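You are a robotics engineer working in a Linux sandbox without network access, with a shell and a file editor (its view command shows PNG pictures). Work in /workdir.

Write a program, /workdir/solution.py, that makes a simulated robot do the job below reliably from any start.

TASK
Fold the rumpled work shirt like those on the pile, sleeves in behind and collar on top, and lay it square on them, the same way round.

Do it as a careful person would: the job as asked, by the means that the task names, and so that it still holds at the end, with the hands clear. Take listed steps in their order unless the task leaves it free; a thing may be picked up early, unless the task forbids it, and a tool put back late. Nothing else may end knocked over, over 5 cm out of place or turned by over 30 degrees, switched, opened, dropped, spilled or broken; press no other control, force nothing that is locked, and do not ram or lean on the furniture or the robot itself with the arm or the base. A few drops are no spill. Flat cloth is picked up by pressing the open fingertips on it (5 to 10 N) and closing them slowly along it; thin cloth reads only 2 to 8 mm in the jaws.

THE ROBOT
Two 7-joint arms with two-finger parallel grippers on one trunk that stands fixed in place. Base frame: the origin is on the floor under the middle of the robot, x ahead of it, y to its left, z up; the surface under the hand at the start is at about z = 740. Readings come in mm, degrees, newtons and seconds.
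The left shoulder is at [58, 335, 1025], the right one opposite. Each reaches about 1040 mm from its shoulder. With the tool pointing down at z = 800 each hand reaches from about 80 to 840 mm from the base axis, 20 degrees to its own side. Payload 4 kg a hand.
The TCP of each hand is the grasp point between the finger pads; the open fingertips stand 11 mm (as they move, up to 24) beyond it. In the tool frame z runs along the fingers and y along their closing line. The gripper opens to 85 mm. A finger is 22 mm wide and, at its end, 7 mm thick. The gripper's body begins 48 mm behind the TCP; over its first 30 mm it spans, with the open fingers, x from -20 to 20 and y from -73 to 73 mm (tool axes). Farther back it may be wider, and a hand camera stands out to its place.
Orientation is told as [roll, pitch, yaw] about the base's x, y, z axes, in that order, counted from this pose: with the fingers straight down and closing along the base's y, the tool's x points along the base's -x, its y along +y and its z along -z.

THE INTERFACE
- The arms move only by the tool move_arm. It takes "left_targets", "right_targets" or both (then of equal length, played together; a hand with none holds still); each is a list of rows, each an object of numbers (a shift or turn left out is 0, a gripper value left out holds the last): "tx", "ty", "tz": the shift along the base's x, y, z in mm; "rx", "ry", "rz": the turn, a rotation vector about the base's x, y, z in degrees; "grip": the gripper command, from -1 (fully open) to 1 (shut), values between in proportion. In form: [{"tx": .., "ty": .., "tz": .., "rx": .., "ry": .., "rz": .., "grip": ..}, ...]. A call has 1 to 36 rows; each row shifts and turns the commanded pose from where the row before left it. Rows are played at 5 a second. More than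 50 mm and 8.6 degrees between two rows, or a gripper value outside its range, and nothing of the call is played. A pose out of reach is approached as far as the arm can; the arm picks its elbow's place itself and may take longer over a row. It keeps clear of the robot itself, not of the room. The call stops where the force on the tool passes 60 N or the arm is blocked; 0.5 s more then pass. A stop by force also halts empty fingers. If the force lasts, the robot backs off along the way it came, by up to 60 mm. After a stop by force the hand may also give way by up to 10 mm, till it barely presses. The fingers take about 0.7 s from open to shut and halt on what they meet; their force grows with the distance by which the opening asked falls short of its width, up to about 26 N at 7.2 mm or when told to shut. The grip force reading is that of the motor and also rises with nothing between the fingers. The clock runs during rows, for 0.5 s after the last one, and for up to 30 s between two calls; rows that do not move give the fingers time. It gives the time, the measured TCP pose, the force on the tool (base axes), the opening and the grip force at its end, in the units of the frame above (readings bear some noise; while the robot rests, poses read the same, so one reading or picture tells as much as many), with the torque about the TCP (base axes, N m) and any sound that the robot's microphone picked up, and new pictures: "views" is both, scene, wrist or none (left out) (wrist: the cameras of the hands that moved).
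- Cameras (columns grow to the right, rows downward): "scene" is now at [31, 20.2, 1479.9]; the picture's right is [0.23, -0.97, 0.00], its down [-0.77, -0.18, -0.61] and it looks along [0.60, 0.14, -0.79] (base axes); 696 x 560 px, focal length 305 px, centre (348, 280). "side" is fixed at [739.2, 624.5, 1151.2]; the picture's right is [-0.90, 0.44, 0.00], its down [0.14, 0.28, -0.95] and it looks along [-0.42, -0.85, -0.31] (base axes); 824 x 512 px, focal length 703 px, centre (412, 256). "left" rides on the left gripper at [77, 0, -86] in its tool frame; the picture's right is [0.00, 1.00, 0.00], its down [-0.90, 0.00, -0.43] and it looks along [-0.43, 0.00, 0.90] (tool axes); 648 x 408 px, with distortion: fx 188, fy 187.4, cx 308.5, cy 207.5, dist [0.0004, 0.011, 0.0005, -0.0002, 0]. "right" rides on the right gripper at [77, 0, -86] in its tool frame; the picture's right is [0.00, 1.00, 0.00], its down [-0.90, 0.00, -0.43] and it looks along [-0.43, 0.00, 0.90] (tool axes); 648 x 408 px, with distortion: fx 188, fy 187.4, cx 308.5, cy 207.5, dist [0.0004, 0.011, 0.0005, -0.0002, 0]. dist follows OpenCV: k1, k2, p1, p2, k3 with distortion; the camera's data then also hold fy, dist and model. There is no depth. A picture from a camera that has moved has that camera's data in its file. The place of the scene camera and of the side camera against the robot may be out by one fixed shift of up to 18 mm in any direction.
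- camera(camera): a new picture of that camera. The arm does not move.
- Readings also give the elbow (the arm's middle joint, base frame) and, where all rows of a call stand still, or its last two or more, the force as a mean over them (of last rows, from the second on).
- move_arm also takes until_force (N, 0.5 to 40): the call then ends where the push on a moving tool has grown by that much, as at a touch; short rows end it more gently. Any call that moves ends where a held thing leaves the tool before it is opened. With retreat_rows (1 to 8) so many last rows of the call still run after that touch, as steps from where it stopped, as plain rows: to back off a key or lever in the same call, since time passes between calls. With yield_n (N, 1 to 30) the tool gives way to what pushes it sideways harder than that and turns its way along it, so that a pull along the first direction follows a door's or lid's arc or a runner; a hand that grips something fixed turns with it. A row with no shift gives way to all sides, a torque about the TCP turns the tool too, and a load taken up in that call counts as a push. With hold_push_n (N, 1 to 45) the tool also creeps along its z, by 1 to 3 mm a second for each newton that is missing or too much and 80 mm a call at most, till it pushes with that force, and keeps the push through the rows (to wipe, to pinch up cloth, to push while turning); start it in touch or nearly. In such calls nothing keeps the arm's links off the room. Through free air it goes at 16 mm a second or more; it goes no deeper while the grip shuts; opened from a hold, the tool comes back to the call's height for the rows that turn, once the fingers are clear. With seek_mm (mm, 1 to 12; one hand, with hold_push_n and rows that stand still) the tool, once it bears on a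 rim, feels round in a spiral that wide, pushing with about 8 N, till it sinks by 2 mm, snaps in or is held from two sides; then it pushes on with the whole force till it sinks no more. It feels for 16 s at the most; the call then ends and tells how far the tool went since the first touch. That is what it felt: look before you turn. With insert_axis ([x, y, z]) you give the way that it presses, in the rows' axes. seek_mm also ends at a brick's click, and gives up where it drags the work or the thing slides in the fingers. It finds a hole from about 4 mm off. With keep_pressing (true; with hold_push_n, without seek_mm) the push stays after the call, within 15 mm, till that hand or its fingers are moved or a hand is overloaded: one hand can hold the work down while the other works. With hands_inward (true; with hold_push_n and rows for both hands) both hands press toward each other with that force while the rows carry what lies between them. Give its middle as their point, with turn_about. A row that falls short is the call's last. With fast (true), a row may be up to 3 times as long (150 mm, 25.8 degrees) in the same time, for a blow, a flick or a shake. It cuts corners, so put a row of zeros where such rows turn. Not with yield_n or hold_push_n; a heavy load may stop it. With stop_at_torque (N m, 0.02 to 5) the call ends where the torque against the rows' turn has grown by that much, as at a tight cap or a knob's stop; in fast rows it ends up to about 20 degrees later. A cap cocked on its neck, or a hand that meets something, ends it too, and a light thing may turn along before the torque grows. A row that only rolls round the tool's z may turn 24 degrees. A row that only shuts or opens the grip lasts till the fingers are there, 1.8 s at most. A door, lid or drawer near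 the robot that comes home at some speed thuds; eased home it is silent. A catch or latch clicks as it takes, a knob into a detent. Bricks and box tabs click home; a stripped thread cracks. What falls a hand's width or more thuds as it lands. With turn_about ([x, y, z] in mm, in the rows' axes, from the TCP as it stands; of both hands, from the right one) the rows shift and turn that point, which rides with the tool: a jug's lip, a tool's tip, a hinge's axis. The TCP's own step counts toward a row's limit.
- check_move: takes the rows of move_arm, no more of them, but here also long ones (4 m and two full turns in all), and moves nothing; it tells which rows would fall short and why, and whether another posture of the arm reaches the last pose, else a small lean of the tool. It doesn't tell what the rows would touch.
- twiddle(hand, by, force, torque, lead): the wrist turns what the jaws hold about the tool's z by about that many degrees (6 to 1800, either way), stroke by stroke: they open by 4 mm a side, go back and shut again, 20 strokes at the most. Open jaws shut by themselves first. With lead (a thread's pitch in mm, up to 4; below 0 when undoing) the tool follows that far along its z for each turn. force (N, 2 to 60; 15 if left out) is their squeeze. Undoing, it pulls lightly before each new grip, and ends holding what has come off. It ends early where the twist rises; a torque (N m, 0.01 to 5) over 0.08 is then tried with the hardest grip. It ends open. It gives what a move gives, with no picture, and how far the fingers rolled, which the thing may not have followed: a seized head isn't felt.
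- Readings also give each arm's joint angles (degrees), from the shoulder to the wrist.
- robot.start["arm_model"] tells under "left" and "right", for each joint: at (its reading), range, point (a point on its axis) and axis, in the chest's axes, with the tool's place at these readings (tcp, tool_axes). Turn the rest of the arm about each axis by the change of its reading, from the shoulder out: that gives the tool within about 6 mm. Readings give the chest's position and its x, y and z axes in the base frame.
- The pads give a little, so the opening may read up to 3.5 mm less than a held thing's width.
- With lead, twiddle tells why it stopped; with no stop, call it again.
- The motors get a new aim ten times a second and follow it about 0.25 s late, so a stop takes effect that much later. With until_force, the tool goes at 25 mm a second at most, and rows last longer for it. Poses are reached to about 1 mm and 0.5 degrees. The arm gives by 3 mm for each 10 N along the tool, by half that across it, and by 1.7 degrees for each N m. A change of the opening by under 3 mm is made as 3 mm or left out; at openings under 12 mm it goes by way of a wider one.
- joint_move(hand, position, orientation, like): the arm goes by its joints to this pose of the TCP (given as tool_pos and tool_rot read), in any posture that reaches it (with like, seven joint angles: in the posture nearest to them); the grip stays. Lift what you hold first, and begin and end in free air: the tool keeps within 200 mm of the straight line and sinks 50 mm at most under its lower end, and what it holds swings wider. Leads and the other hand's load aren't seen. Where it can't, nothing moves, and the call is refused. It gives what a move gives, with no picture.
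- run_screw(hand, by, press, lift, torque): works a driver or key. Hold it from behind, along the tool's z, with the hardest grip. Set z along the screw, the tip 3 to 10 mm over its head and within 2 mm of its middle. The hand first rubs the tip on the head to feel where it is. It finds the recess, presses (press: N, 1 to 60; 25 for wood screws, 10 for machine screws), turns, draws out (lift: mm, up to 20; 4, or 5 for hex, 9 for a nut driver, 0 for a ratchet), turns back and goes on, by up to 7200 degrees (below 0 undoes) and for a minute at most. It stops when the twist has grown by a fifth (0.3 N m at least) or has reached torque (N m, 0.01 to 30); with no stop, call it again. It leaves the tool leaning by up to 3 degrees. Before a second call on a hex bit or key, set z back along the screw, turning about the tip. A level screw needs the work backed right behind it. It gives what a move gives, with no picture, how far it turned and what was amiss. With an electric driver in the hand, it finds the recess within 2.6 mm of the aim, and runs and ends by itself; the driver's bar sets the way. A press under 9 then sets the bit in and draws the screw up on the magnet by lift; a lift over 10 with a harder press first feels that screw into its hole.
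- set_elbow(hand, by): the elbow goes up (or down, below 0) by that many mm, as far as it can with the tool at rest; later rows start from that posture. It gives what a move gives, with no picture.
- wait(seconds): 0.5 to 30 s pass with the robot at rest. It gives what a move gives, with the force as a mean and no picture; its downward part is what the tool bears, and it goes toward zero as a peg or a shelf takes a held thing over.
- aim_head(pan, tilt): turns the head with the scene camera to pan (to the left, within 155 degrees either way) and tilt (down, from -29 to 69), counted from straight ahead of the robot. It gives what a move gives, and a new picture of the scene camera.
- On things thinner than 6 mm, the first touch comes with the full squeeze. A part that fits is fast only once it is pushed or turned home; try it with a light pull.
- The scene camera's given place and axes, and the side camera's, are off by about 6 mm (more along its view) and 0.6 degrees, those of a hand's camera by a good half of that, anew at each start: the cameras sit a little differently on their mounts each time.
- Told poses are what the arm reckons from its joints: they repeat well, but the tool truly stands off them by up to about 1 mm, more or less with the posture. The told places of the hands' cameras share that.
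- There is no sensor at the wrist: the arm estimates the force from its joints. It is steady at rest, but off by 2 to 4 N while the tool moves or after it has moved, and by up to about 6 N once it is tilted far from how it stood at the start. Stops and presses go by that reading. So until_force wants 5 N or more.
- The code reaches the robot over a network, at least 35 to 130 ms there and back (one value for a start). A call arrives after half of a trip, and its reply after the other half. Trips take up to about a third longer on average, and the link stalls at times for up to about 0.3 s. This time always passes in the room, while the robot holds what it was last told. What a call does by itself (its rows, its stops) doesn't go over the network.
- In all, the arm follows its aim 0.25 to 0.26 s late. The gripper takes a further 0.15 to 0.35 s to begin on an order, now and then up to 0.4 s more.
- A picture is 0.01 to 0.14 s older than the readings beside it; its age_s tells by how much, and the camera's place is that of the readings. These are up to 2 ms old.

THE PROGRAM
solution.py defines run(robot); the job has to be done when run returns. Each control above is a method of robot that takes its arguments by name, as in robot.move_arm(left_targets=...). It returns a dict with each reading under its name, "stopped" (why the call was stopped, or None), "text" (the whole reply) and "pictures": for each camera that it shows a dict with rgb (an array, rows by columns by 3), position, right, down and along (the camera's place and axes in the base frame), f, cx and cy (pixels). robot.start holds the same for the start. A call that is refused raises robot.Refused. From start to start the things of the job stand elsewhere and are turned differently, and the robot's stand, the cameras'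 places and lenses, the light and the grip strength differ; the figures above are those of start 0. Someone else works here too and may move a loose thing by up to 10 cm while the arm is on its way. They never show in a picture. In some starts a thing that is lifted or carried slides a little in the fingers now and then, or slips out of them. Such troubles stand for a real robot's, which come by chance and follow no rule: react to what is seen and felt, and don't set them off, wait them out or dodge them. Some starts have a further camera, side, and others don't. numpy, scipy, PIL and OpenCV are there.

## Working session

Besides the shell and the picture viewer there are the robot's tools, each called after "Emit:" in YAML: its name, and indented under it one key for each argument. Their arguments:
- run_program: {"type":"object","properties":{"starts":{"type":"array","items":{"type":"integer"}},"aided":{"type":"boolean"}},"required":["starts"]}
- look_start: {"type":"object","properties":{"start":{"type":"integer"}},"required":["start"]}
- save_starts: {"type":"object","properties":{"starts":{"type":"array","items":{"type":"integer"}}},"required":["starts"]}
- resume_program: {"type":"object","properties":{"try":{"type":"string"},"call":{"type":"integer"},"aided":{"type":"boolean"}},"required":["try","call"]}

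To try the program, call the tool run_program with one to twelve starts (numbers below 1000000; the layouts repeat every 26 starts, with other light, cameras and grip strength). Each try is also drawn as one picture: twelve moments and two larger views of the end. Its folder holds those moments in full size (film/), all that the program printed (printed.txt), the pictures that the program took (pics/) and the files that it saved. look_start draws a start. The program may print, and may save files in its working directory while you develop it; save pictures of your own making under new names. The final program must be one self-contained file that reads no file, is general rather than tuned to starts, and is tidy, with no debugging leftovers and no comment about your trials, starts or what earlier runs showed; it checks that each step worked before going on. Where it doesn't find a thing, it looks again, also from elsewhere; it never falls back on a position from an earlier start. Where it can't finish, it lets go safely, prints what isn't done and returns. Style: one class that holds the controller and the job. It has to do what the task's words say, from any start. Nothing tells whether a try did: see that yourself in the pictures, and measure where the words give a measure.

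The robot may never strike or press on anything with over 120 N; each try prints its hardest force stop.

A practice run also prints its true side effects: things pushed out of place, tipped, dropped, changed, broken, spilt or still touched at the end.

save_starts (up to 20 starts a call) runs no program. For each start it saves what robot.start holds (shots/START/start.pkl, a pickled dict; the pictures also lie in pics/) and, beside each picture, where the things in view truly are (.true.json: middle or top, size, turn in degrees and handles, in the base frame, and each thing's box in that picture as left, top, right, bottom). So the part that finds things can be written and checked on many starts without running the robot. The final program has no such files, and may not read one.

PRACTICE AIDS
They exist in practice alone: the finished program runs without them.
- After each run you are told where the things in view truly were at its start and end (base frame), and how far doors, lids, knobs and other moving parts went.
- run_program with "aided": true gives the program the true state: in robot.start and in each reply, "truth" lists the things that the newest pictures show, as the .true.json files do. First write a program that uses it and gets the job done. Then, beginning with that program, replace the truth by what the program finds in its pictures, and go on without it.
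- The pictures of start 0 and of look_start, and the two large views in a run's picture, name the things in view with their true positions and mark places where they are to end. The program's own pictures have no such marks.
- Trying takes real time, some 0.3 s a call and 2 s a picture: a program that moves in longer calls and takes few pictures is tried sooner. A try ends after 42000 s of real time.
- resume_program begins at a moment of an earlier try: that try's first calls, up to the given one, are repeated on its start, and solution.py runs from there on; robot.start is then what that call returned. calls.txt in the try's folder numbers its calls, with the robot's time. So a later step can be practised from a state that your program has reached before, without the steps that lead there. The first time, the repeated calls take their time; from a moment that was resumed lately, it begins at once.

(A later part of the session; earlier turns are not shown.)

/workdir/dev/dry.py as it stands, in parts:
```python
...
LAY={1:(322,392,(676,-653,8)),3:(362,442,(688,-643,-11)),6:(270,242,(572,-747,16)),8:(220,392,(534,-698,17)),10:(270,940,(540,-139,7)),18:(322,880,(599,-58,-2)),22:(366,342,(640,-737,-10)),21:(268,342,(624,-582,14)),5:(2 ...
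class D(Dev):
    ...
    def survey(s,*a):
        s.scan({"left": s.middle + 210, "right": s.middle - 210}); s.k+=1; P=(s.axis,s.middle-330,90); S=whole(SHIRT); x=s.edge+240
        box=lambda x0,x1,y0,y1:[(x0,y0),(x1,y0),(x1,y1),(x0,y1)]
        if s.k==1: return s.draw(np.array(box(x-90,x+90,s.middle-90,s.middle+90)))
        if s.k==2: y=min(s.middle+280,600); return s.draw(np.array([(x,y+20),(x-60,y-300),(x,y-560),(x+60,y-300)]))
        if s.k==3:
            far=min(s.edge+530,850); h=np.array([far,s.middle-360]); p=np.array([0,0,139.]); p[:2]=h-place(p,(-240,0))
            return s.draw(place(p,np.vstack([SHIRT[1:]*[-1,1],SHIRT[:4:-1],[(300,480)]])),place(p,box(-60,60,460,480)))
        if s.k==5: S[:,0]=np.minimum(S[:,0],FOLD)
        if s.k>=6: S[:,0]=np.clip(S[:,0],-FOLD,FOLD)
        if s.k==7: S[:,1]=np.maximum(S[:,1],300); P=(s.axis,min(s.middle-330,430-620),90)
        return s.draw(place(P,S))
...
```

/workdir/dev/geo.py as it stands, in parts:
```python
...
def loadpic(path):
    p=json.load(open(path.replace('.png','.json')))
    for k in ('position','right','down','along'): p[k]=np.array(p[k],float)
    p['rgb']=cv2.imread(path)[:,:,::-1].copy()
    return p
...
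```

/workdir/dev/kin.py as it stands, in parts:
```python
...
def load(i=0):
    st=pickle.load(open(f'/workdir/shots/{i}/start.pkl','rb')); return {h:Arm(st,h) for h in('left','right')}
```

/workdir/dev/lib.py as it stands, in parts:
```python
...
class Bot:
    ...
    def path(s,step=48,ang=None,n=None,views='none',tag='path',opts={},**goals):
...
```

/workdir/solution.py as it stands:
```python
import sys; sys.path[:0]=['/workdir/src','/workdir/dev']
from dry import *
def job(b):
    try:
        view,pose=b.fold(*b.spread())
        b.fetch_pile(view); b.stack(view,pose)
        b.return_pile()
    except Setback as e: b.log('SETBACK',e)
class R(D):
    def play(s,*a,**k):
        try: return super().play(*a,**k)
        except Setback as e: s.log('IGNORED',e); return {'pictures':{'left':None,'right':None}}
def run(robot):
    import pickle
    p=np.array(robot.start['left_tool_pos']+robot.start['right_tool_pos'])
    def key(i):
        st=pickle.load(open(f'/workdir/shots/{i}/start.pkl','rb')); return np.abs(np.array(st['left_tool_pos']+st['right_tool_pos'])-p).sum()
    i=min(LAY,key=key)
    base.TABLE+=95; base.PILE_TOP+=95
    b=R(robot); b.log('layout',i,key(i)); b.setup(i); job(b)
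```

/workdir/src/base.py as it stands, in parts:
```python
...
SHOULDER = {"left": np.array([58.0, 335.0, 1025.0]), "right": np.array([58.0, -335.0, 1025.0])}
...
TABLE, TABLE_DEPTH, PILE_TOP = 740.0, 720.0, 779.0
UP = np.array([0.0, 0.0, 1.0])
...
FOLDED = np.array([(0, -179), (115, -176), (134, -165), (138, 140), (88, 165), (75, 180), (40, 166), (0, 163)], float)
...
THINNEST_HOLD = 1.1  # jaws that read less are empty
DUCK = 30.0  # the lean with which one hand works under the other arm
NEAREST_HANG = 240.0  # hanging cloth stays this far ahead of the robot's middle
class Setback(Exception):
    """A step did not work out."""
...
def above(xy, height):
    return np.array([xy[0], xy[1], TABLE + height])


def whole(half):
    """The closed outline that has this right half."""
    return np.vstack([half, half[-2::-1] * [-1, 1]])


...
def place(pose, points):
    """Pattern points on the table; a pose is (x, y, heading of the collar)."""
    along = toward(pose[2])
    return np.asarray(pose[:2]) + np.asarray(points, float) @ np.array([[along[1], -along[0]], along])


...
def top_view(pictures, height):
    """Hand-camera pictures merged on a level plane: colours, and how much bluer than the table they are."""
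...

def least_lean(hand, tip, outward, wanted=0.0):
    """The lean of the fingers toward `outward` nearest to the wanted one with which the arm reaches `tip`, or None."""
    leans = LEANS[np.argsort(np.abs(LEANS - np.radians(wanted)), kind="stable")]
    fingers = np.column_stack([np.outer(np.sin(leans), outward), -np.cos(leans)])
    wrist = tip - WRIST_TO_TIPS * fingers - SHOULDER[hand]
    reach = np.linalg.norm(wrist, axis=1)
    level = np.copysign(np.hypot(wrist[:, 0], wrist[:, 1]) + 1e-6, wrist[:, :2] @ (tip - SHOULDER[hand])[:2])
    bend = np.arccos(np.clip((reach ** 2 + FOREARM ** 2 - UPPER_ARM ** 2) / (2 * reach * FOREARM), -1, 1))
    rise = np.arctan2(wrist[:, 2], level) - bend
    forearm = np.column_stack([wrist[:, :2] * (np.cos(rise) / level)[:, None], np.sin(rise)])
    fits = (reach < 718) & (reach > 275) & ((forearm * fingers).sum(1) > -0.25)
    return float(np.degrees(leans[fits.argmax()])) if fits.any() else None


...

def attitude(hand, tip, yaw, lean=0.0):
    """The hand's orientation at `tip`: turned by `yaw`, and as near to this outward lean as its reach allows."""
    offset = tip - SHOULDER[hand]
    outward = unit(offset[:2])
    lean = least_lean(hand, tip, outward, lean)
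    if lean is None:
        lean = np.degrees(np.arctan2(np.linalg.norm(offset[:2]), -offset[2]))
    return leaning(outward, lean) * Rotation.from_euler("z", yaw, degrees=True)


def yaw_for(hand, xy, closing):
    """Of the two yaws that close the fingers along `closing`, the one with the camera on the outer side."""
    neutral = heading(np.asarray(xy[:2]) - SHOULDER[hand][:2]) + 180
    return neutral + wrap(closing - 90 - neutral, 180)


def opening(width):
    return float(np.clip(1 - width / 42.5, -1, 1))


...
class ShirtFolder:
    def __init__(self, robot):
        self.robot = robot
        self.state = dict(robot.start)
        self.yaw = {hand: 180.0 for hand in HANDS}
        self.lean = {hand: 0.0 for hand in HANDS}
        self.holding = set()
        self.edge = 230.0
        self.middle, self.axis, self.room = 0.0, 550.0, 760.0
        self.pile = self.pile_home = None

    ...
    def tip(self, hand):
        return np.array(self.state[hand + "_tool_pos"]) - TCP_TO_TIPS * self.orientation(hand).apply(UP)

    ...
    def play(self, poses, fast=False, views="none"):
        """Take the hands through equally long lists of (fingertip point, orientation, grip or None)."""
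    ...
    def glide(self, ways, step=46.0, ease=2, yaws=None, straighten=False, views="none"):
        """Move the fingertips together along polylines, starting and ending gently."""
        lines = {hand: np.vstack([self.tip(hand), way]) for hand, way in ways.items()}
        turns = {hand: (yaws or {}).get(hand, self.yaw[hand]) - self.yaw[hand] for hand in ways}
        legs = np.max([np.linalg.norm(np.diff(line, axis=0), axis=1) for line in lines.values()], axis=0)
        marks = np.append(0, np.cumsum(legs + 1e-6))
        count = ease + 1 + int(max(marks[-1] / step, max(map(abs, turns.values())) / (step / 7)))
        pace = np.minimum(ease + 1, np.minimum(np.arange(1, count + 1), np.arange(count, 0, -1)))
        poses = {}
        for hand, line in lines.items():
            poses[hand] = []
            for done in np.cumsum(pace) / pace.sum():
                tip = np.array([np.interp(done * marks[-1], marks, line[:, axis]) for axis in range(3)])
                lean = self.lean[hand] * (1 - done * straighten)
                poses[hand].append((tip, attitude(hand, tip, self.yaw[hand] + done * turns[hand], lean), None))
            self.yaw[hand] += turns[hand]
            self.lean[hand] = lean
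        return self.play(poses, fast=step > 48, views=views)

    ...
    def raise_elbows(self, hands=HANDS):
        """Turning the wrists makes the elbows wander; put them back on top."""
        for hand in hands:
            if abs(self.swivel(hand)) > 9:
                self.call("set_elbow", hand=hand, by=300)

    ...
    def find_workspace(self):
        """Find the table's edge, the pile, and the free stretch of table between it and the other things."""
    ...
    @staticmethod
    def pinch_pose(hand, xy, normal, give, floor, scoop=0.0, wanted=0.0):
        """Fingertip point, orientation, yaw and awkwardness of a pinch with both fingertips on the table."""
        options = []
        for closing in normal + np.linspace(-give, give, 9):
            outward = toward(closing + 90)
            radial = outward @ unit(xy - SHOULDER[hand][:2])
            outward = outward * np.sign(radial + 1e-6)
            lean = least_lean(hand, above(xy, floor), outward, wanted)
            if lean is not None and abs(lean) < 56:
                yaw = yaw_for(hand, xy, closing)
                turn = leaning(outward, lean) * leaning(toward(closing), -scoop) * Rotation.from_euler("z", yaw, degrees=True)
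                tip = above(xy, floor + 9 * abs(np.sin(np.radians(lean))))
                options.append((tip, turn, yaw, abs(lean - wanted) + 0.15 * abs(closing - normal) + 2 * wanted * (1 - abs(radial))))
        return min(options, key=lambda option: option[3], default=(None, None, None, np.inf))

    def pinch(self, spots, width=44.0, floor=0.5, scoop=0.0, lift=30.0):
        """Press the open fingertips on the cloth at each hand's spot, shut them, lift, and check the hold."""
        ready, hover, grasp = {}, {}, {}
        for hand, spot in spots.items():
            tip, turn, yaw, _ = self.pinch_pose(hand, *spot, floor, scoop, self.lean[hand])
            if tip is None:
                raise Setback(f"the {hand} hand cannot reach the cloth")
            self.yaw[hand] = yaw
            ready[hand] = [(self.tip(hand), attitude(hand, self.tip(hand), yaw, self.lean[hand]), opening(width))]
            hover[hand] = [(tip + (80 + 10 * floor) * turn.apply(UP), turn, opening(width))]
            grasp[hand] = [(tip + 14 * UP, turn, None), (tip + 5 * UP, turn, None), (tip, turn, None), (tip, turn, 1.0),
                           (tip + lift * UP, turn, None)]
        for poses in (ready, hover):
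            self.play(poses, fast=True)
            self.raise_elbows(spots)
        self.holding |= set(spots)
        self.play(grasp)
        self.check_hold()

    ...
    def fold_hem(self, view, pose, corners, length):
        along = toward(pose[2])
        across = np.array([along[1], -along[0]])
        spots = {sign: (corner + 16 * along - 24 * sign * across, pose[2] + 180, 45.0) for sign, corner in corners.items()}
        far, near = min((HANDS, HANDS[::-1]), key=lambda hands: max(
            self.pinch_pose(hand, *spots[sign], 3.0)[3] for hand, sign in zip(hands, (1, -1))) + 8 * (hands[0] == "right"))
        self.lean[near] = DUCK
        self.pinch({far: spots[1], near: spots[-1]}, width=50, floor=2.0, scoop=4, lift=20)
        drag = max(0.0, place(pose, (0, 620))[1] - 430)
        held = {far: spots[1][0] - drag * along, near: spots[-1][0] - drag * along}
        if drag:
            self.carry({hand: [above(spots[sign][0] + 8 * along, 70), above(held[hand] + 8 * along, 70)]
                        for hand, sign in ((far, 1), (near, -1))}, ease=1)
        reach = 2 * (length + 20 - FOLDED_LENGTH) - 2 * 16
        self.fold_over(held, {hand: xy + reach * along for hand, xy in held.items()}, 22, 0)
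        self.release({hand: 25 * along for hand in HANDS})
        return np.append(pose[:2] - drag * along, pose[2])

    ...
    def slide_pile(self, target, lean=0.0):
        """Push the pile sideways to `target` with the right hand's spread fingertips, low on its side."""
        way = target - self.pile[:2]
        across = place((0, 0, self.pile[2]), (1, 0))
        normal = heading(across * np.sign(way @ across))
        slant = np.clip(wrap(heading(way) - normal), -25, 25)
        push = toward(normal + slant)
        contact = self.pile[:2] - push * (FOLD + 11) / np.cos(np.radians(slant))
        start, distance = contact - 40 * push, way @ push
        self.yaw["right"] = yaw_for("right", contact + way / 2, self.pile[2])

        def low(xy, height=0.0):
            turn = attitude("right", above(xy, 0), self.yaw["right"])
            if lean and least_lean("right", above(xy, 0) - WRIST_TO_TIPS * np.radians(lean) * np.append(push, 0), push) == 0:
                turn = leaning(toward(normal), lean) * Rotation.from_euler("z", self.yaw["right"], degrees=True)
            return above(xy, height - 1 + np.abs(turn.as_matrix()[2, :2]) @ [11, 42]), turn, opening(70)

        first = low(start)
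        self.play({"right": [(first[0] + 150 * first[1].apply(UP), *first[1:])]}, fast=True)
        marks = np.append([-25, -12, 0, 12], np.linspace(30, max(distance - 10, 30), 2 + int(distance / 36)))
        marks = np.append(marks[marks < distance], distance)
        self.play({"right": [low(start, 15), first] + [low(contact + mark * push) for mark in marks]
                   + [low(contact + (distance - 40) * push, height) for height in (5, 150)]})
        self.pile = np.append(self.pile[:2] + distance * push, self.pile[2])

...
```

```bash
cd /workdir; python3 - <<'E'
s=open('src/base.py').read()
def rep(a,b,n=1):
    global s
    assert s.count(a)==n,(a,s.count(a)); s=s.replace(a,b)
rep("DUCK = 30.0","DUCK = 40.0")
rep("drag = max(0.0, place(pose, (0, 620))[1] - 430)","""shoulders = max(300.0, place(self.pile, whole(FOLDED))[:, 1].max() + 345)
        drag = max(0.0, place(pose, (0, 620))[1] - shoulders)""")
open('src/base.py','w').write(s)
s=open('dev/dry.py').read()
rep("min(s.middle-330,430-620)","min(s.middle-330,max(300,place(s.pile,whole(FOLDED))[:,1].max()+345)-620)")
open('dev/dry.py','w').write(s)
E
time python3 dev/mock2.py 2>&1 | cut -c1-200 | tail -90
```

```text
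#77 [152.4|2] stack<job(12) L[765, 80, 1085] t24 j3,7:-28,154 R[538, 80, 1085] t40 j3,7:-57,-28  CLOSE j7 156
#78 [156.0|2] stack<job(15) L[528, -80, 1125] t8 j3,7:-20,66 R[484, -305, 1125] t0 j3,7:-77,48  CLOSE j7 165
#79 [159.6|2] stack<job(15) L[815, -137, 803] t33 j3,7:-17,73 R[772, -360, 803] t1 j3,7:-56,69  CLOSE j7 160
#80 [161.2|2] release<stack(5) L[871, -139, 893] t45 j3,7:-17,74 R[824, -379, 893] t14 j3,7:-58,69  CLOSE j7 159
#81 [163.2|2] locate_pile<return_pile(7) L[450, 372, 1075] t0 j3,7:-66,166 R[824, -379, 893] t14 j3,7:-58,69  CLOSE j7 166
#82 [164.6|2] scan<locate_pile(4) L[450, 372, 1075] t0 j3,7:-66,166 R[730, -228, 1075] t18 j3,7:-52,-26  CLOSE j7 166
#83 [165.6|2] scan<locate_pile(2) L[450, 372, 1075] t0 j3,7:-66,166 R[512, -228, 1075] t0 j3,7:-60,-35  CLOSE j7 166
#86 [171.0|2] slide_pile<return_pile(4) L[450, 372, 1075] t0 j3,7:-45,175 R[688, -38, 889] t0 j3,7:-11,52  CLOSE j7 175
#87 [177.0|2] slide_pile<return_pile(27) L[450, 372, 1075] t0 j3,7:-45,175 R[687, -453, 892] t14 j3,7:-5,78  CLOSE j7 175
#88 [178.6|2] scan<locate_pile(5) L[450, 372, 1075] t0 j3,7:-45,175 R[730, -640, 1075] t21 j3,7:2,26  CLOSE j7 175
#89 [179.6|2] scan<locate_pile(2) L[450, 372, 1075] t0 j3,7:-45,175 R[512, -640, 1075] t0 j3,7:2,35  CLOSE j7 175
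== 6 t 164 middle -138
#54 [109.0|1] pinch<fold_hem(5) L[398, -412, 824] t40 j3,7:24,-41 R[672, -459, 842] t3 j3,7:5,18  CLOSE 13 (4, 1, 0)
#56 [112.8|1] pinch<fold_hem(6) L[448, -452, 768] t40 j3,7:-1,-53 R[672, -452, 762] t3 j3,7:4,18  CLOSE 22 (0, 1, 0)
#73 [144.6|2] pinch<stack(6) L[674, 143, 772] t6 j3,7:0,-10 R[446, 143, 778] t40 j3,7:-172,17  CLOSE j7 172
#74 [147.6|2] stack<job(12) L[674, -68, 1085] t22 j3,7:5,-32 R[446, -68, 1085] t40 j3,7:-170,-161  CLOSE j7 175
#75 [151.4|2] stack<job(16) L[363, -325, 1125] t24 j3,7:12,-118 R[428, -542, 1125] t4 j3,7:-96,-11  CLOSE -31 (15, 2, 0) CLOSE j7 175
#76 [155.0|2] stack<job(15) L[644, -244, 803] t20 j3,7:11,-96 R[707, -464, 803] t0 j3,7:-112,-38  CLOSE -72 (3, 1, 0) CLOSE j7 174
#77 [156.6|2] release<stack(5) L[695, -221, 893] t27 j3,7:11,-93 R[757, -445, 892] t6 j3,7:-84,-44  row 1 right out of reach row 0 3 0 [-175.  -81.  -86.   38.   93.  -99.  -41.] CLOSE j7 174
#78 [158.2|2] locate_pile<return_pile(5) L[450, 250, 1075] t0 j3,7:4,-10 R[757, -445, 892] t6 j3,7:-84,-44  CLOSE j7 174
#79 [160.0|2] scan<locate_pile(6) L[450, 250, 1075] t0 j3,7:4,-10 R[678, -384, 1075] t7 j3,7:-77,-149  CLOSE j7 166
#82 [164.4|2] slide_pile<return_pile(4) L[450, 250, 1075] t0 j3,7:4,-10 R[509, -237, 889] t15 j3,7:-47,-175  row 2 right out of reach row 0 35 9 [-128.  -84.  -49.   97.  103. -117. -175.] CLOSE j7 17
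SETBACK the right hand fell short
== 8 t 163 middle 12
#55 [110.2|1] pinch<fold_hem(4) L[382, -261, 824] t40 j3,7:-168,-100 R[656, -309, 841] t4 j3,7:25,15  CLOSE j7 168
#58 [116.0|1] pinch<fold_hem(6) L[432, -302, 768] t40 j3,7:-175,-100 R[656, -302, 762] t3 j3,7:3,4  CLOSE j7 175
#59 [117.4|1] fold_hem<fold(4) L[432, -296, 810] t40 j3,7:-156,-109 R[656, -296, 810] t0 j3,7:6,0  CLOSE j7 156
#62 [124.6|1] scan<survey(4) L[651, 222, 1075] t2 j3,7:-126,-174 R[651, -198, 1075] t2 j3,7:6,-11  CLOSE j7 174
#63 [125.6|1] scan<survey(2) L[370, 222, 1075] t0 j3,7:-86,-171 R[370, -198, 1075] t0 j3,7:3,-23  CLOSE j7 171
#65 [129.0|1] scan<locate_pile(4) L[370, 222, 1075] t0 j3,7:-90,-175 R[370, -640, 1075] t0 j3,7:38,56  CLOSE j7 175
#66 [130.0|1] scan<locate_pile(2) L[370, 222, 1075] t0 j3,7:-90,-175 R[651, -640, 1075] t10 j3,7:33,35  CLOSE j7 175
#69 [135.4|2] slide_pile<fetch_pile(4) L[370, 222, 1075] t0 j3,7:-90,-175 R[528, -885, 890] t3 j3,7:17,-23  CLOSE j7 175
#70 [140.6|2] slide_pile<fetch_pile(23) L[370, 222, 1075] t0 j3,7:-90,-175 R[534, -574, 889] t0 j3,7:20,-35  CLOSE j7 175
#71 [142.0|2] scan<locate_pile(4) L[370, 222, 1075] t0 j3,7:-90,-175 R[651, -381, 1075] t2 j3,7:3,6  CLOSE j7 175
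#72 [143.0|2] scan<locate_pile(2) L[370, 222, 1075] t0 j3,7:-90,-175 R[370, -381, 1075] t0 j3,7:3,10  CLOSE j7 175
#74 [146.2|2] pinch<stack(3) L[370, 222, 1075] t0 j3,7:-90,-175 R[370, -381, 1075] t40 j3,7:6,43  CLOSE j7 175
#76 [149.8|2] pinch<stack(5) L[658, 303, 841] t6 j3,7:-128,-150 R[376, 255, 824] t40 j3,7:-144,-25  CLOSE j7 161
#79 [155.6|2] pinch<stack(6) L[658, 291, 772] t6 j3,7:-163,-163 R[430, 291, 778] t40 j3,7:-173,-96  CLOSE j7 174
#80 [158.6|2] stack<job(12) L[650, 87, 1080] t10 j3,7:-72,-175 R[430, 80, 1085] t40 j3,7:-117,-154  row 8 left out of reach row 0 3 1 [-147.  -63.  -81.   33.   98. -117. -175.] CLOSE -12 (9, 0, 2) CL
#81 [163.0|2] stack<job(19) L[275, -158, 1035] t38 j3,7:-53,-175 R[390, -544, 1125] t0 j3,7:-112,-20  row 0 left out of reach row 0 12 3 [-139.  -60.  -72.   40.   93. -116. -175.] CLOSE -7 (0, 1, 4) 
SETBACK the left hand fell short
== 10 t 153 middle 403
== 18 t 161 middle 470
#71 [141.2|2] pinch<stack(4) L[726, 430, 841] t6 j3,7:3,14 R[444, 381, 824] t40 j3,7:5,-59  CLOSE 27 (3, 0, 1)
#72 [143.0|2] pinch<stack(6) L[726, 417, 772] t6 j3,7:2,14 R[498, 417, 778] t40 j3,7:1,-51  CLOSE 34 (0, 0, 1)
== 22 t 173 middle -38
== 21 t 164 middle -32
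#64 [126.8|2] slide_pile<fetch_pile(4) L[678, 178, 1075] t7 j3,7:7,-13 R[621, -771, 888] t0 j3,7:48,-35  row 3 right out of reach row 0 5 1 [-36.  72.  48.   7. -47. 103. -35.]
#73 [144.0|2] pinch<stack(6) L[672, 249, 772] t6 j3,7:4,3 R[444, 249, 778] t40 j3,7:-171,-115  CLOSE j7 171
#74 [147.0|2] stack<job(12) L[671, 38, 1085] t14 j3,7:10,-23 R[444, 38, 1085] t40 j3,7:-122,-158  CLOSE j7 160
#75 [150.6|2] stack<job(15) L[417, -209, 1125] t13 j3,7:18,-115 R[472, -430, 1125] t0 j3,7:-114,-39  CLOSE j7 157
#76 [154.2|2] stack<job(15) L[701, -137, 803] t16 j3,7:17,-94 R[756, -359, 803] t0 j3,7:-131,-59  CLOSE j7 174
#77 [155.8|2] release<stack(5) L[752, -116, 893] t24 j3,7:17,-90 R[811, -354, 893] t11 j3,7:-129,-61  CLOSE j7 174
#78 [157.4|2] locate_pile<return_pile(5) L[450, 325, 1075] t0 j3,7:11,2 R[811, -354, 893] t11 j3,7:-129,-61  CLOSE j7 174
#79 [159.2|2] scan<locate_pile(6) L[450, 325, 1075] t0 j3,7:11,2 R[677, -275, 1075] t7 j3,7:-112,-164  CLOSE j7 164
#80 [160.2|2] scan<locate_pile(2) L[450, 325, 1075] t0 j3,7:11,2 R[418, -275, 1075] t0 j3,7:-90,-156  CLOSE j7 156
#82 [163.6|2] slide_pile<return_pile(4) L[450, 325, 1075] t0 j3,7:11,2 R[556, -169, 874] t18 j3,7:-66,-175  row 1 right out of reach row 0 16 4 [-122.  -75.  -54.   86.  106. -117. -175.] CLOSE j7 175
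SETBACK the right hand fell short
== 5 t 153 middle 404
== 11 t 162 middle 64
#55 [110.0|1] pinch<fold_hem(4) L[382, -209, 824] t40 j3,7:-151,-23 R[656, -257, 841] t4 j3,7:20,8  CLOSE j7 151
#58 [115.8|1] pinch<fold_hem(6) L[432, -250, 768] t40 j3,7:-171,42 R[656, -250, 762] t3 j3,7:3,0  CLOSE j7 171
#59 [117.4|1] fold_hem<fold(5) L[432, -296, 810] t40 j3,7:-175,-100 R[656, -296, 810] t0 j3,7:6,0  CLOSE j7 175
#62 [124.6|1] scan<survey(4) L[651, 274, 1075] t2 j3,7:-129,-169 R[651, -146, 1075] t3 j3,7:6,-16  CLOSE j7 169
#63 [125.6|1] scan<survey(2) L[370, 274, 1075] t0 j3,7:-86,-168 R[370, -146, 1075] t0 j3,7:4,-30  CLOSE j7 168
#65 [128.8|1] scan<locate_pile(3) L[370, 274, 1075] t0 j3,7:-93,-175 R[370, -483, 1075] t0 j3,7:32,30  CLOSE j7 175
#66 [129.8|1] scan<locate_pile(2) L[370, 274, 1075] t0 j3,7:-93,-175 R[651, -483, 1075] t2 j3,7:30,22  CLOSE j7 175
#69 [135.4|1] slide_pile<fetch_pile(5) L[370, 274, 1075] t0 j3,7:-93,-175 R[456, -672, 889] t0 j3,7:19,-29  CLOSE j7 175
#70 [139.2|2] slide_pile<fetch_pile(16) L[370, 274, 1075] t0 j3,7:-93,-175 R[456, -612, 889] t0 j3,7:20,-34  CLOSE j7 175
#71 [140.6|2] scan<locate_pile(4) L[370, 274, 1075] t0 j3,7:-93,-175 R[370, -423, 1075] t0 j3,7:3,17  CLOSE j7 175
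#72 [141.6|2] scan<locate_pile(2) L[370, 274, 1075] t0 j3,7:-93,-175 R[651, -423, 1075] t2 j3,7:2,10  CLOSE j7 175
#74 [144.8|2] pinch<stack(3) L[370, 274, 1075] t0 j3,7:-93,-175 R[651, -423, 1075] t40 j3,7:-7,52  CLOSE j7 175
#76 [148.6|2] pinch<stack(6) L[658, 303, 841] t7 j3,7:-129,-150 R[377, 255, 824] t40 j3,7:19,-94  CLOSE j7 162
#79 [154.4|2] pinch<stack(6) L[658, 291, 772] t6 j3,7:-163,-163 R[430, 291, 778] t40 j3,7:3,-98  CLOSE j7 174
#80 [157.4|2] stack<job(12) L[650, 87, 1080] t10 j3,7:-72,-175 R[430, 80, 1085] t40 j3,7:65,-162  row 8 left out of reach row 0 3 1 [-147.  -63.  -81.   33.   98. -117. -175.] CLOSE -12 (9, 0, 2) CLOS
#81 [162.0|2] stack<job(20) L[244, -154, 1045] t38 j3,7:-48,-175 R[295, -567, 1125] t0 j3,7:88,-27  row 0 left out of reach row 0 12 3 [-139.  -60.  -72.   40.   93. -116. -175.] CLOSE -7 (0, 1, 4) CL
SETBACK the left hand fell short
== 25 t 157 middle 332
#71 [141.6|2] stack<job(12) L[673, 80, 1085] t11 j3,7:10,-20 R[446, 80, 1085] t40 j3,7:64,-158  CLOSE j7 158
#72 [145.6|2] stack<job(17) L[358, -199, 1125] t8 j3,7:19,-118 R[444, -411, 1125] t0 j3,7:74,-36  CLOSE j7 162
#73 [149.2|2] stack<job(15) L[630, -89, 803] t1 j3,7:17,-93 R[716, -301, 803] t0 j3,7:53,-49  CLOSE 39 (3, 1, 1)
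#76 [154.2|2] scan<locate_pile(6) L[450, 364, 1075] t0 j3,7:13,8 R[678, -236, 1075] t7 j3,7:72,-169  CLOSE j7 169
#77 [155.2|2] scan<locate_pile(2) L[450, 364, 1075] t0 j3,7:13,8 R[420, -236, 1075] t0 j3,7:96,-161  CLOSE j7 161
== 20 t 163 middle -88
#75 [153.0|2] stack<job(15) L[735, -221, 803] t30 j3,7:11,-95 R[703, -447, 803] t0 j3,7:130,72  CLOSE j7 151
#76 [154.6|2] release<stack(5) L[790, -220, 893] t40 j3,7:11,-93 R[756, -462, 893] t4 j3,7:129,82  CLOSE j7 157
#77 [156.4|2] locate_pile<return_pile(6) L[450, 281, 1075] t0 j3,7:4,-6 R[756, -462, 893] t4 j3,7:129,82  CLOSE j7 157
#78 [158.0|2] scan<locate_pile(5) L[450, 281, 1075] t0 j3,7:4,-6 R[706, -319, 1075] t13 j3,7:137,-13  CLOSE j7 163
#81 [162.6|2] slide_pile<return_pile(5) L[450, 281, 1075] t0 j3,7:4,-6 R[615, -142, 882] t9 j3,7:102,22  row 3 right out of reach row 0 13 2 [175. -63.  99.  62.  66. 105.   8.] CLOSE j7 175
SETBACK the right hand fell short
real	0m23.112s
user	0m23.052s
sys	0m0.308s
```

```bash
cd /workdir; python3 - <<'E'
s=open('src/base.py').read()
def rep(a,b,n=1):
    global s
    assert s.count(a)==n,(a,s.count(a)); s=s.replace(a,b)
rep('''def least_lean(hand, tip, outward, wanted=0.0):
    """The lean of the fingers toward `outward` nearest to the wanted one with which the arm reaches `tip`, or None."""
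''','''def least_lean(hand, tip, outward, duck=0.0):
    """The least lean of the fingers toward `outward` (degrees) with which the arm reaches `tip`, or None.

    With `duck` (up to 1) the hand leans more, which keeps its wrist from under the other arm.
    """
    wanted = duck * np.clip((np.linalg.norm((tip - SHOULDER[hand])[:2]) - 400) / 10, 0, 40)
''')
rep("((forearm * fingers).sum(1) > -0.25)","((forearm * fingers).sum(1) > -0.25) & (rise - leans > -1.24)")
rep('''def attitude(hand, tip, yaw, lean=0.0):
    """The hand's orientation at `tip`: turned by `yaw`, and as near to this outward lean as its reach allows."""''','''def attitude(hand, tip, yaw, duck=0.0):
    """The hand's orientation at `tip`: turned by `yaw`, and as upright as its reach allows."""''')
rep("least_lean(hand, tip, outward, lean)","least_lean(hand, tip, outward, duck)")
rep("scoop=0.0, wanted=0.0):","scoop=0.0, duck=0.0):")
rep("outward, wanted)","outward, duck)")
rep("abs(lean - wanted) + 0.15 * abs(closing - normal) + 2 * wanted * (1 - abs(radial))","(1 - duck) * abs(lean) + 0.15 * abs(closing - normal) + 80 * duck * (1 - abs(radial))")
rep('''                lean = self.lean[hand] * (1 - done * straighten)
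                poses[hand].append((tip, attitude(hand, tip, self.yaw[hand] + done * turns[hand], lean), None))
            self.yaw[hand] += turns[hand]
            self.lean[hand] = lean
''','''                duck = self.duck[hand] * (1 - done * straighten)
                poses[hand].append((tip, attitude(hand, tip, self.yaw[hand] + done * turns[hand], duck), None))
            self.yaw[hand] += turns[hand]
            self.duck[hand] = duck
''')
s=s.replace('self.lean[','self.duck[').replace('self.lean =','self.duck =').replace('] = DUCK','] = 1.0')
rep("DUCK = 40.0  # the lean with which one hand works under the other arm\n","")
rep("        if drag:\n","        drag *= drag > 40\n        if drag:\n")
rep('''        held = {far: spots[1][0] - drag * along, near: spots[-1][0] - drag * along}
        drag *= drag > 40
''','''        drag *= drag > 40
        held = {far: spots[1][0] - drag * along, near: spots[-1][0] - drag * along}
''')
open('src/base.py','w').write(s)
E
time python3 dev/mock2.py 2>&1 | cut -c1-200 | tail -60
```

```text
== 1 t 161 middle 12
#55 [112.6|1] fold_over<fold_hem(20) L[500, 267, 762] t5 j3,7:-7,29 R[723, 267, 762] t33 j3,7:5,-40  CLOSE 38 (18, 4, 2)
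#56 [114.2|1] release<fold_hem(5) L[499, 292, 852] t4 j3,7:-10,34 R[723, 292, 852] t37 j3,7:5,-41  CLOSE 30 (4, 4, 2)
#57 [115.8|1] scan<survey(5) L[472, 222, 1075] t0 j3,7:-3,-15 R[472, -198, 1075] t0 j3,7:5,-16  CLOSE 43 (0, 4, 2)
== 3 t 168 middle 62
#58 [117.0|1] fold_over<fold_hem(18) L[540, 265, 762] t9 j3,7:-6,29 R[763, 264, 762] t39 j3,7:-2,-41  CLOSE 30 (16, 4, 2)
#59 [118.6|1] release<fold_hem(5) L[540, 290, 852] t8 j3,7:-10,33 R[763, 289, 852] t43 j3,7:-2,-42  CLOSE 23 (4, 4, 2)
== 6 t 170 middle -138
#54 [109.0|1] pinch<fold_hem(5) L[398, -411, 824] t40 j3,7:23,-42 R[672, -459, 842] t3 j3,7:5,18  CLOSE 13 (4, 1, 0)
#56 [112.8|1] pinch<fold_hem(6) L[448, -452, 768] t40 j3,7:-2,-54 R[672, -452, 762] t3 j3,7:5,18  CLOSE 22 (0, 1, 0)
== 8 t 169 middle 12
#59 [120.2|1] release<fold_hem(5) L[432, 292, 852] t0 j3,7:-19,28 R[656, 292, 852] t28 j3,7:9,-43  CLOSE 44 (4, 4, 2)
#60 [121.6|1] scan<survey(4) L[651, 222, 1075] t2 j3,7:-8,-13 R[651, -198, 1075] t2 j3,7:9,-10  CLOSE 42 (0, 4, 3)
== 10 t 149 middle 403
#66 [131.2|1] pinch<stack(4) L[674, 364, 841] t6 j3,7:4,12 R[400, 323, 831] t32 j3,7:8,-48  CLOSE 37 (3, 0, 1)
#67 [133.0|2] pinch<stack(6) L[674, 351, 772] t6 j3,7:3,12 R[446, 351, 777] t32 j3,7:7,-45  CLOSE 41 (0, 0, 1)
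== 18 t 164 middle 470
#71 [142.0|1] pinch<stack(4) L[726, 430, 841] t6 j3,7:2,14 R[445, 382, 825] t39 j3,7:18,-45  CLOSE 25 (3, 0, 1)
#73 [145.8|2] pinch<stack(6) L[726, 417, 772] t6 j3,7:2,14 R[498, 417, 778] t39 j3,7:-2,-50  CLOSE 33 (0, 0, 1)
== 22 t 165 middle -38
#57 [116.0|1] fold_over<fold_hem(20) L[544, 217, 762] t10 j3,7:-9,20 R[768, 216, 762] t34 j3,7:-1,-38  CLOSE 38 (19, 4, 2)
#58 [117.6|1] release<fold_hem(5) L[543, 241, 852] t9 j3,7:-13,25 R[767, 241, 852] t37 j3,7:-1,-39  CLOSE 30 (4, 4, 2)
#59 [119.2|1] scan<survey(5) L[516, 172, 1075] t0 j3,7:-4,-20 R[516, -248, 1075] t0 j3,7:-4,-11  CLOSE 45 (0, 4, 2)
== 21 t 165 middle -32
#59 [120.2|1] scan<survey(5) L[418, 178, 1075] t0 j3,7:-7,-24 R[418, -242, 1075] t0 j3,7:3,-13  CLOSE 43 (0, 4, 2)
#63 [124.8|1] slide_pile<fetch_pile(4) L[678, 178, 1075] t7 j3,7:-3,-15 R[621, -771, 888] t0 j3,7:52,-35  row 3 right out of reach row 0 5 1 [-35.  72.  52.   7. -51. 103. -35.]
== 5 t 154 middle 404
#69 [136.8|1] pinch<stack(5) L[657, 366, 841] t6 j3,7:-4,9 R[385, 326, 832] t31 j3,7:12,-44  CLOSE 37 (4, 0, 1)
#70 [138.6|1] pinch<stack(6) L[658, 353, 772] t6 j3,7:-4,8 R[430, 353, 777] t31 j3,7:11,-41  CLOSE 41 (0, 0, 1)
== 11 t 165 middle 64
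#59 [119.2|1] release<fold_hem(5) L[432, 289, 852] t0 j3,7:-3,37 R[655, 289, 852] t28 j3,7:6,-44  CLOSE 44 (4, 4, 2)
#60 [120.6|1] scan<survey(4) L[651, 274, 1075] t2 j3,7:9,-3 R[651, -146, 1075] t3 j3,7:6,-16  CLOSE 42 (0, 4, 3)
== 25 t 153 middle 332
#60 [122.0|1] fold_hem<fold(10) L[672, -296, 810] t31 j3,7:6,-43 R[448, -296, 810] t0 j3,7:-2,28  CLOSE 35 (9, 2, 4)
#61 [126.2|1] fold_over<fold_hem(18) L[672, 265, 762] t0 j3,7:5,-3 R[448, 265, 762] t27 j3,7:-4,-30  CLOSE 36 (0, 2, 4)
== 20 t 169 middle -88
real	0m21.604s
user	0m21.586s
sys	0m0.270s
```

```bash
cd /workdir; python3 - <<'E'
s=open('src/base.py').read()
def rep(a,b,n=1):
    global s
    assert s.count(a)==n,(a,s.count(a)); s=s.replace(a,b)
rep('''    def pinch(self, spots, width''','''    def approach(self, goals, width):
        """Turn the wrists where they are, then bring each hand to hover over its (fingertip point, orientation, yaw)."""
        ready, hover = {}, {}
        for hand, (tip, turn, self.yaw[hand]) in goals.items():
            ready[hand] = [(self.tip(hand), attitude(hand, self.tip(hand), self.yaw[hand]), opening(width))]
            hover[hand] = [(tip + (height - tip[2]) * turn.apply(UP), turn, None) for height in [max(tip[2], TABLE + 95)]]
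        for poses in (ready, hover):
            self.play(poses, fast=True)
            self.raise_elbows(goals)

    def pinch(self, spots, width''')
i,j=s.index("        ready, hover, grasp = {}, {}, {}"),s.index("        self.holding |= set(spots)")
s=s[:i]+'''        goals = {hand: self.pinch_pose(hand, *spot, floor, scoop, self.duck[hand])[:3] for hand, spot in spots.items()}
        if any(tip is None for tip, _, _ in goals.values()):
            raise Setback("the cloth is out of reach")
        self.approach(goals, width)
        grasp = {hand: [(tip + 14 * UP, turn, None), (tip + 5 * UP, turn, None), (tip, turn, None), (tip, turn, 1.0),
                        (tip + lift * UP, turn, None)] for hand, (tip, turn, _) in goals.items()}
'''+s[j:]
rep("[(tip + (height - tip[2]) * turn.apply(UP), turn, None) for height in [max(tip[2], TABLE + 95)]]","[(tip + 105 * turn.apply(UP), turn, None)]")
rep('''        self.yaw["right"] = yaw_for("right", contact + way / 2, self.pile[2])
''','''        yaw = yaw_for("right", contact + way / 2, self.pile[2])
''')
rep('''attitude("right", above(xy, 0), self.yaw["right"])''','''attitude("right", above(xy, 0), yaw)''')
rep('''Rotation.from_euler("z", self.yaw["right"], degrees=True)''','''Rotation.from_euler("z", yaw, degrees=True)''')
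rep('''        self.play({"right": [(first[0] + 150 * first[1].apply(UP), *first[1:])]}, fast=True)
''','''        self.approach({"right": (first[0], first[1], yaw)}, 70)
''')
open('src/base.py','w').write(s)
E
python3 dev/mock2.py 21 6 18 2>&1 | cut -c1-200; cat runs/011_start1/solution.py; cat runs/011_start1/log.txt | cut -c1-200; ls runs/011_start1/pics; cat dev/geo.py
```

```text
== 21 t 169 middle -32
#59 [120.0|1] scan<survey(5) L[418, 178, 1075] t0 j3,7:-4,-24 R[418, -242, 1075] t0 j3,7:2,-13  CLOSE 42 (0, 4, 2)
== 6 t 178 middle -138
#54 [108.6|1] approach<pinch(5) L[395, -410, 828] t40 j3,7:23,-42 R[672, -459, 847] t3 j3,7:5,18  CLOSE 12 (4, 1, 0)
#56 [112.4|1] pinch<fold_hem(6) L[448, -452, 768] t40 j3,7:-2,-53 R[672, -452, 762] t3 j3,7:5,18  CLOSE 21 (0, 1, 0)
== 18 t 163 middle 470
#71 [141.2|2] approach<pinch(4) L[726, 430, 846] t6 j3,7:2,14 R[442, 380, 829] t39 j3,7:18,-44  CLOSE 24 (3, 0, 1)
#73 [145.0|2] pinch<stack(6) L[726, 418, 772] t6 j3,7:2,14 R[498, 417, 778] t39 j3,7:-1,-50  CLOSE 32 (0, 0, 1)
import sys,os; sys.path.insert(0,'/workdir/src')
from base import *
import json
def run(robot):
    b=ShirtFolder(robot); b.home(); b.edge=230
    P=b.scan({'left':290,'right':-290})
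    T={ (t['name'],t['centre'][2]):t for t in b.state['truth']}
    json.dump(list(T.values()),open('truth.json','w'))
    C,B=top_view(P,744); cv2.imwrite('map.png',C[...,::-1])
000_left.json
000_left.png
000_right.json
000_right.png
000_scene.json
000_scene.png
000_side.json
000_side.png
005_left.json
005_left.png
005_right.json
005_right.png
006_left.json
006_left.png
006_right.json
006_right.png
import numpy as np, cv2, json
def loadpic(path):
    p=json.load(open(path.replace('.png','.json')))
    for k in ('position','right','down','along'): p[k]=np.array(p[k],float)
    p['rgb']=cv2.imread(path)[:,:,::-1].copy()
    return p
def project(p,X):
    d=np.asarray(X,float)-p['position']
    z=d@p['along']; x=d@p['right']/z; y=d@p['down']/z
    if p.get('dist') is not None:
        k1,k2,p1,p2,k3=p['dist']; r2=x*x+y*y
        g=1+k1*r2+k2*r2**2+k3*r2**3
        x,y=x*g+2*p1*x*y+p2*(r2+2*x*x), y*g+p1*(r2+2*y*y)+2*p2*x*y
    u=p['cx']+p['f']*x; v=p['cy']+p.get('fy',p['f'])*y
    u=np.where(z>1,u,-1e4)
    return np.stack([u,v],-1)
def ortho(p,x0,x1,y0,y1,z=740,res=1.0):
    xs=np.arange(x1,x0,-res); ys=np.arange(y1,y0,-res)
    X,Y=np.meshgrid(xs,ys,indexing='ij')
    uv=project(p,np.stack([X,Y,np.full_like(X,z)],-1)).astype(np.float32)
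    return cv2.remap(p['rgb'][:,:,::-1],uv[...,0],uv[...,1],cv2.INTER_CUBIC)
def grid(im,x0,x1,y0,y1,res,step=100):
    im=im.copy()
    for x in range(int(np.ceil(x0/step))*step,int(x1),step):
        r=int((x1-x)/res); cv2.line(im,(0,r),(12,r),(0,255,255),1); cv2.putText(im,str(x),(14,r+4),0,0.4,(0,255,255),1)
        for y in range(int(np.ceil(y0/step))*step,int(y1),step):
            c=int((y1-y)/res); cv2.circle(im,(c,r),1,(0,255,255),-1)
    for y in range(int(np.ceil(y0/step))*step,int(y1),step):
        c=int((y1-y)/res); cv2.putText(im,str(y),(c-12,12),0,0.4,(0,255,255),1)
    return imcat: runs/011_start1/log.txt: No such file or directory
```

```bash
cd /workdir; cat > dev/tws.py <<'E'
import sys,glob,json,os; sys.path[:0]=['/workdir/src','/workdir/dev']
from base import *
from geo import loadpic
from dry import LAY
class R: start={}
class T(ShirtFolder):
    def scan(s,c): return s.P
    def locate_pile(s): pass
for d in sorted(glob.glob('/workdir/runs/011_start*'),key=lambda d:int(d.split('start')[1])):
    i=int(d.split('start')[1]); b=T(R); b.P=[loadpic(f) for f in sorted(glob.glob(d+'/pics/00[56]_*.png'))]
    b.find_workspace(); right=place(b.pile,whole(FOLDED))[:,1].max()+8
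    t=json.load(open(d+'/truth.json'))
    print(i,'edge',b.edge,'left',round(right+b.room),'pile',b.pile.round(),'mid',round(b.middle),LAY.get(i),[(x['name'][:10],np.round(x['centre'][:2]).tolist()) for x in t if 'cell' in x['name'] or ('folded' in x['name'] and x['centre'][2]>760)])
E
python3 dev/tws.py; python3 - <<'E'
import cv2,glob,numpy as np
ims=[cv2.resize(cv2.imread(f'/workdir/runs/011_start{i}/map.png'),None,fx=.5,fy=.5,interpolation=cv2.INTER_AREA) for i in (1,3,6,10,18,21)]
cv2.imwrite('/workdir/view/a.png',np.vstack([np.hstack(ims[:3]),np.hstack(ims[3:])]))
E
```

```text
1 edge 322.0 left 580 pile [ 676. -653.    8.] mid 100 (322, 392, (676, -653, 8)) [('boxed cell', [568.0, 405.0])]
2 edge 320.0 left 616 pile [ 689. -562.   -4.] mid 100 None [('boxed cell', [568.0, 455.0]), ('folded wor', [695.0, -560.0])]
3 edge 362.0 left 450 pile [ 688. -643.  -11.] mid 70 (362, 442, (688, -643, -11)) [('boxed cell', [618.0, 455.0])]
6 edge 270.0 left 960 pile [ 572. -747.   16.] mid 100 (270, 242, (572, -747, 16)) [('boxed cell', [518.0, 255.0])]
8 edge 220.0 left 802 pile [ 534. -698.   17.] mid 100 (220, 392, (534, -698, 17)) [('boxed cell', [468.0, 405.0])]
10 edge 270.0 left 966 pile [ 540. -139.    7.] mid 403 (270, 940, (540, -139, 7)) [('folded wor', [542.0, -133.0])]
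12 edge 366.0 left 454 pile [ 616. -595.  -12.] mid 74 None [('boxed cell', [618.0, 455.0])]
18 edge 322.0 left 912 pile [599. -58.  -2.] mid 469 (322, 880, (599, -58, -2)) [('folded wor', [604.0, -51.0])]
19 edge 274.0 left 538 pile [ 494. -612.    1.] mid 100 None [('boxed cell', [518.0, 355.0])]
20 edge 318.0 left 220 pile [ 612. -725.   -8.] mid -160 (318, 292, (612, -725, -8)) [('boxed cell', [568.0, 305.0])]
21 edge 268.0 left 688 pile [ 624. -582.   14.] mid 100 (268, 342, (624, -582, 14)) [('boxed cell', [518.0, 355.0]), ('folded wor', [626.0, -584.0])]
22 edge 366.0 left 212 pile [ 640. -737.  -10.] mid -168 (366, 342, (640, -737, -10)) [('boxed cell', [618.0, 355.0])]
```

View /workdir/view/a.png

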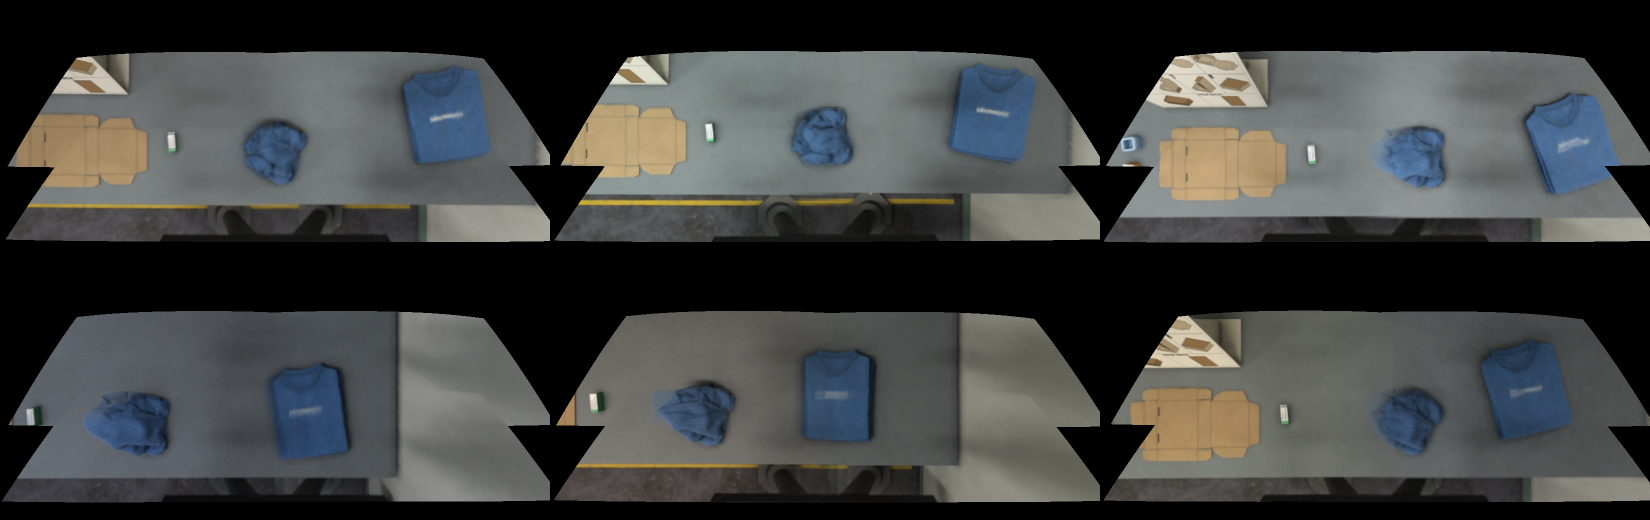

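```bash
cd /workdir; cat > /tmp/t3.py <<'E'
import sys,glob,json,os; sys.path[:0]=['/workdir/src','/workdir/dev']
from base import *
from geo import loadpic
ims=[]
for i in (1,6,8,20,21,22):
    P=[loadpic(f) for f in sorted(glob.glob(f'/workdir/runs/011_start{i}/pics/00[56]_*.png'))]
    colours,blue=top_view(P,744); grey=colours.mean(-1)
    med=cv2.medianBlur(np.minimum(grey,255).astype(np.uint8),91)
    o=np.dstack([(grey>1.3*med)*255,(blue<-.35)*255,(blue>.25)*255]).astype(np.uint8)
    ims.append(cv2.resize(cv2.addWeighted(o,.5,np.clip(colours,0,255).astype(np.uint8)[...,::-1],.6,0),None,fx=.5,fy=.5,interpolation=cv2.INTER_AREA))
cv2.imwrite('/workdir/view/a.png',np.vstack([np.hstack(ims[:3]),np.hstack(ims[3:])]))
E
python3 /tmp/t3.py
```

```text
(no output)
```

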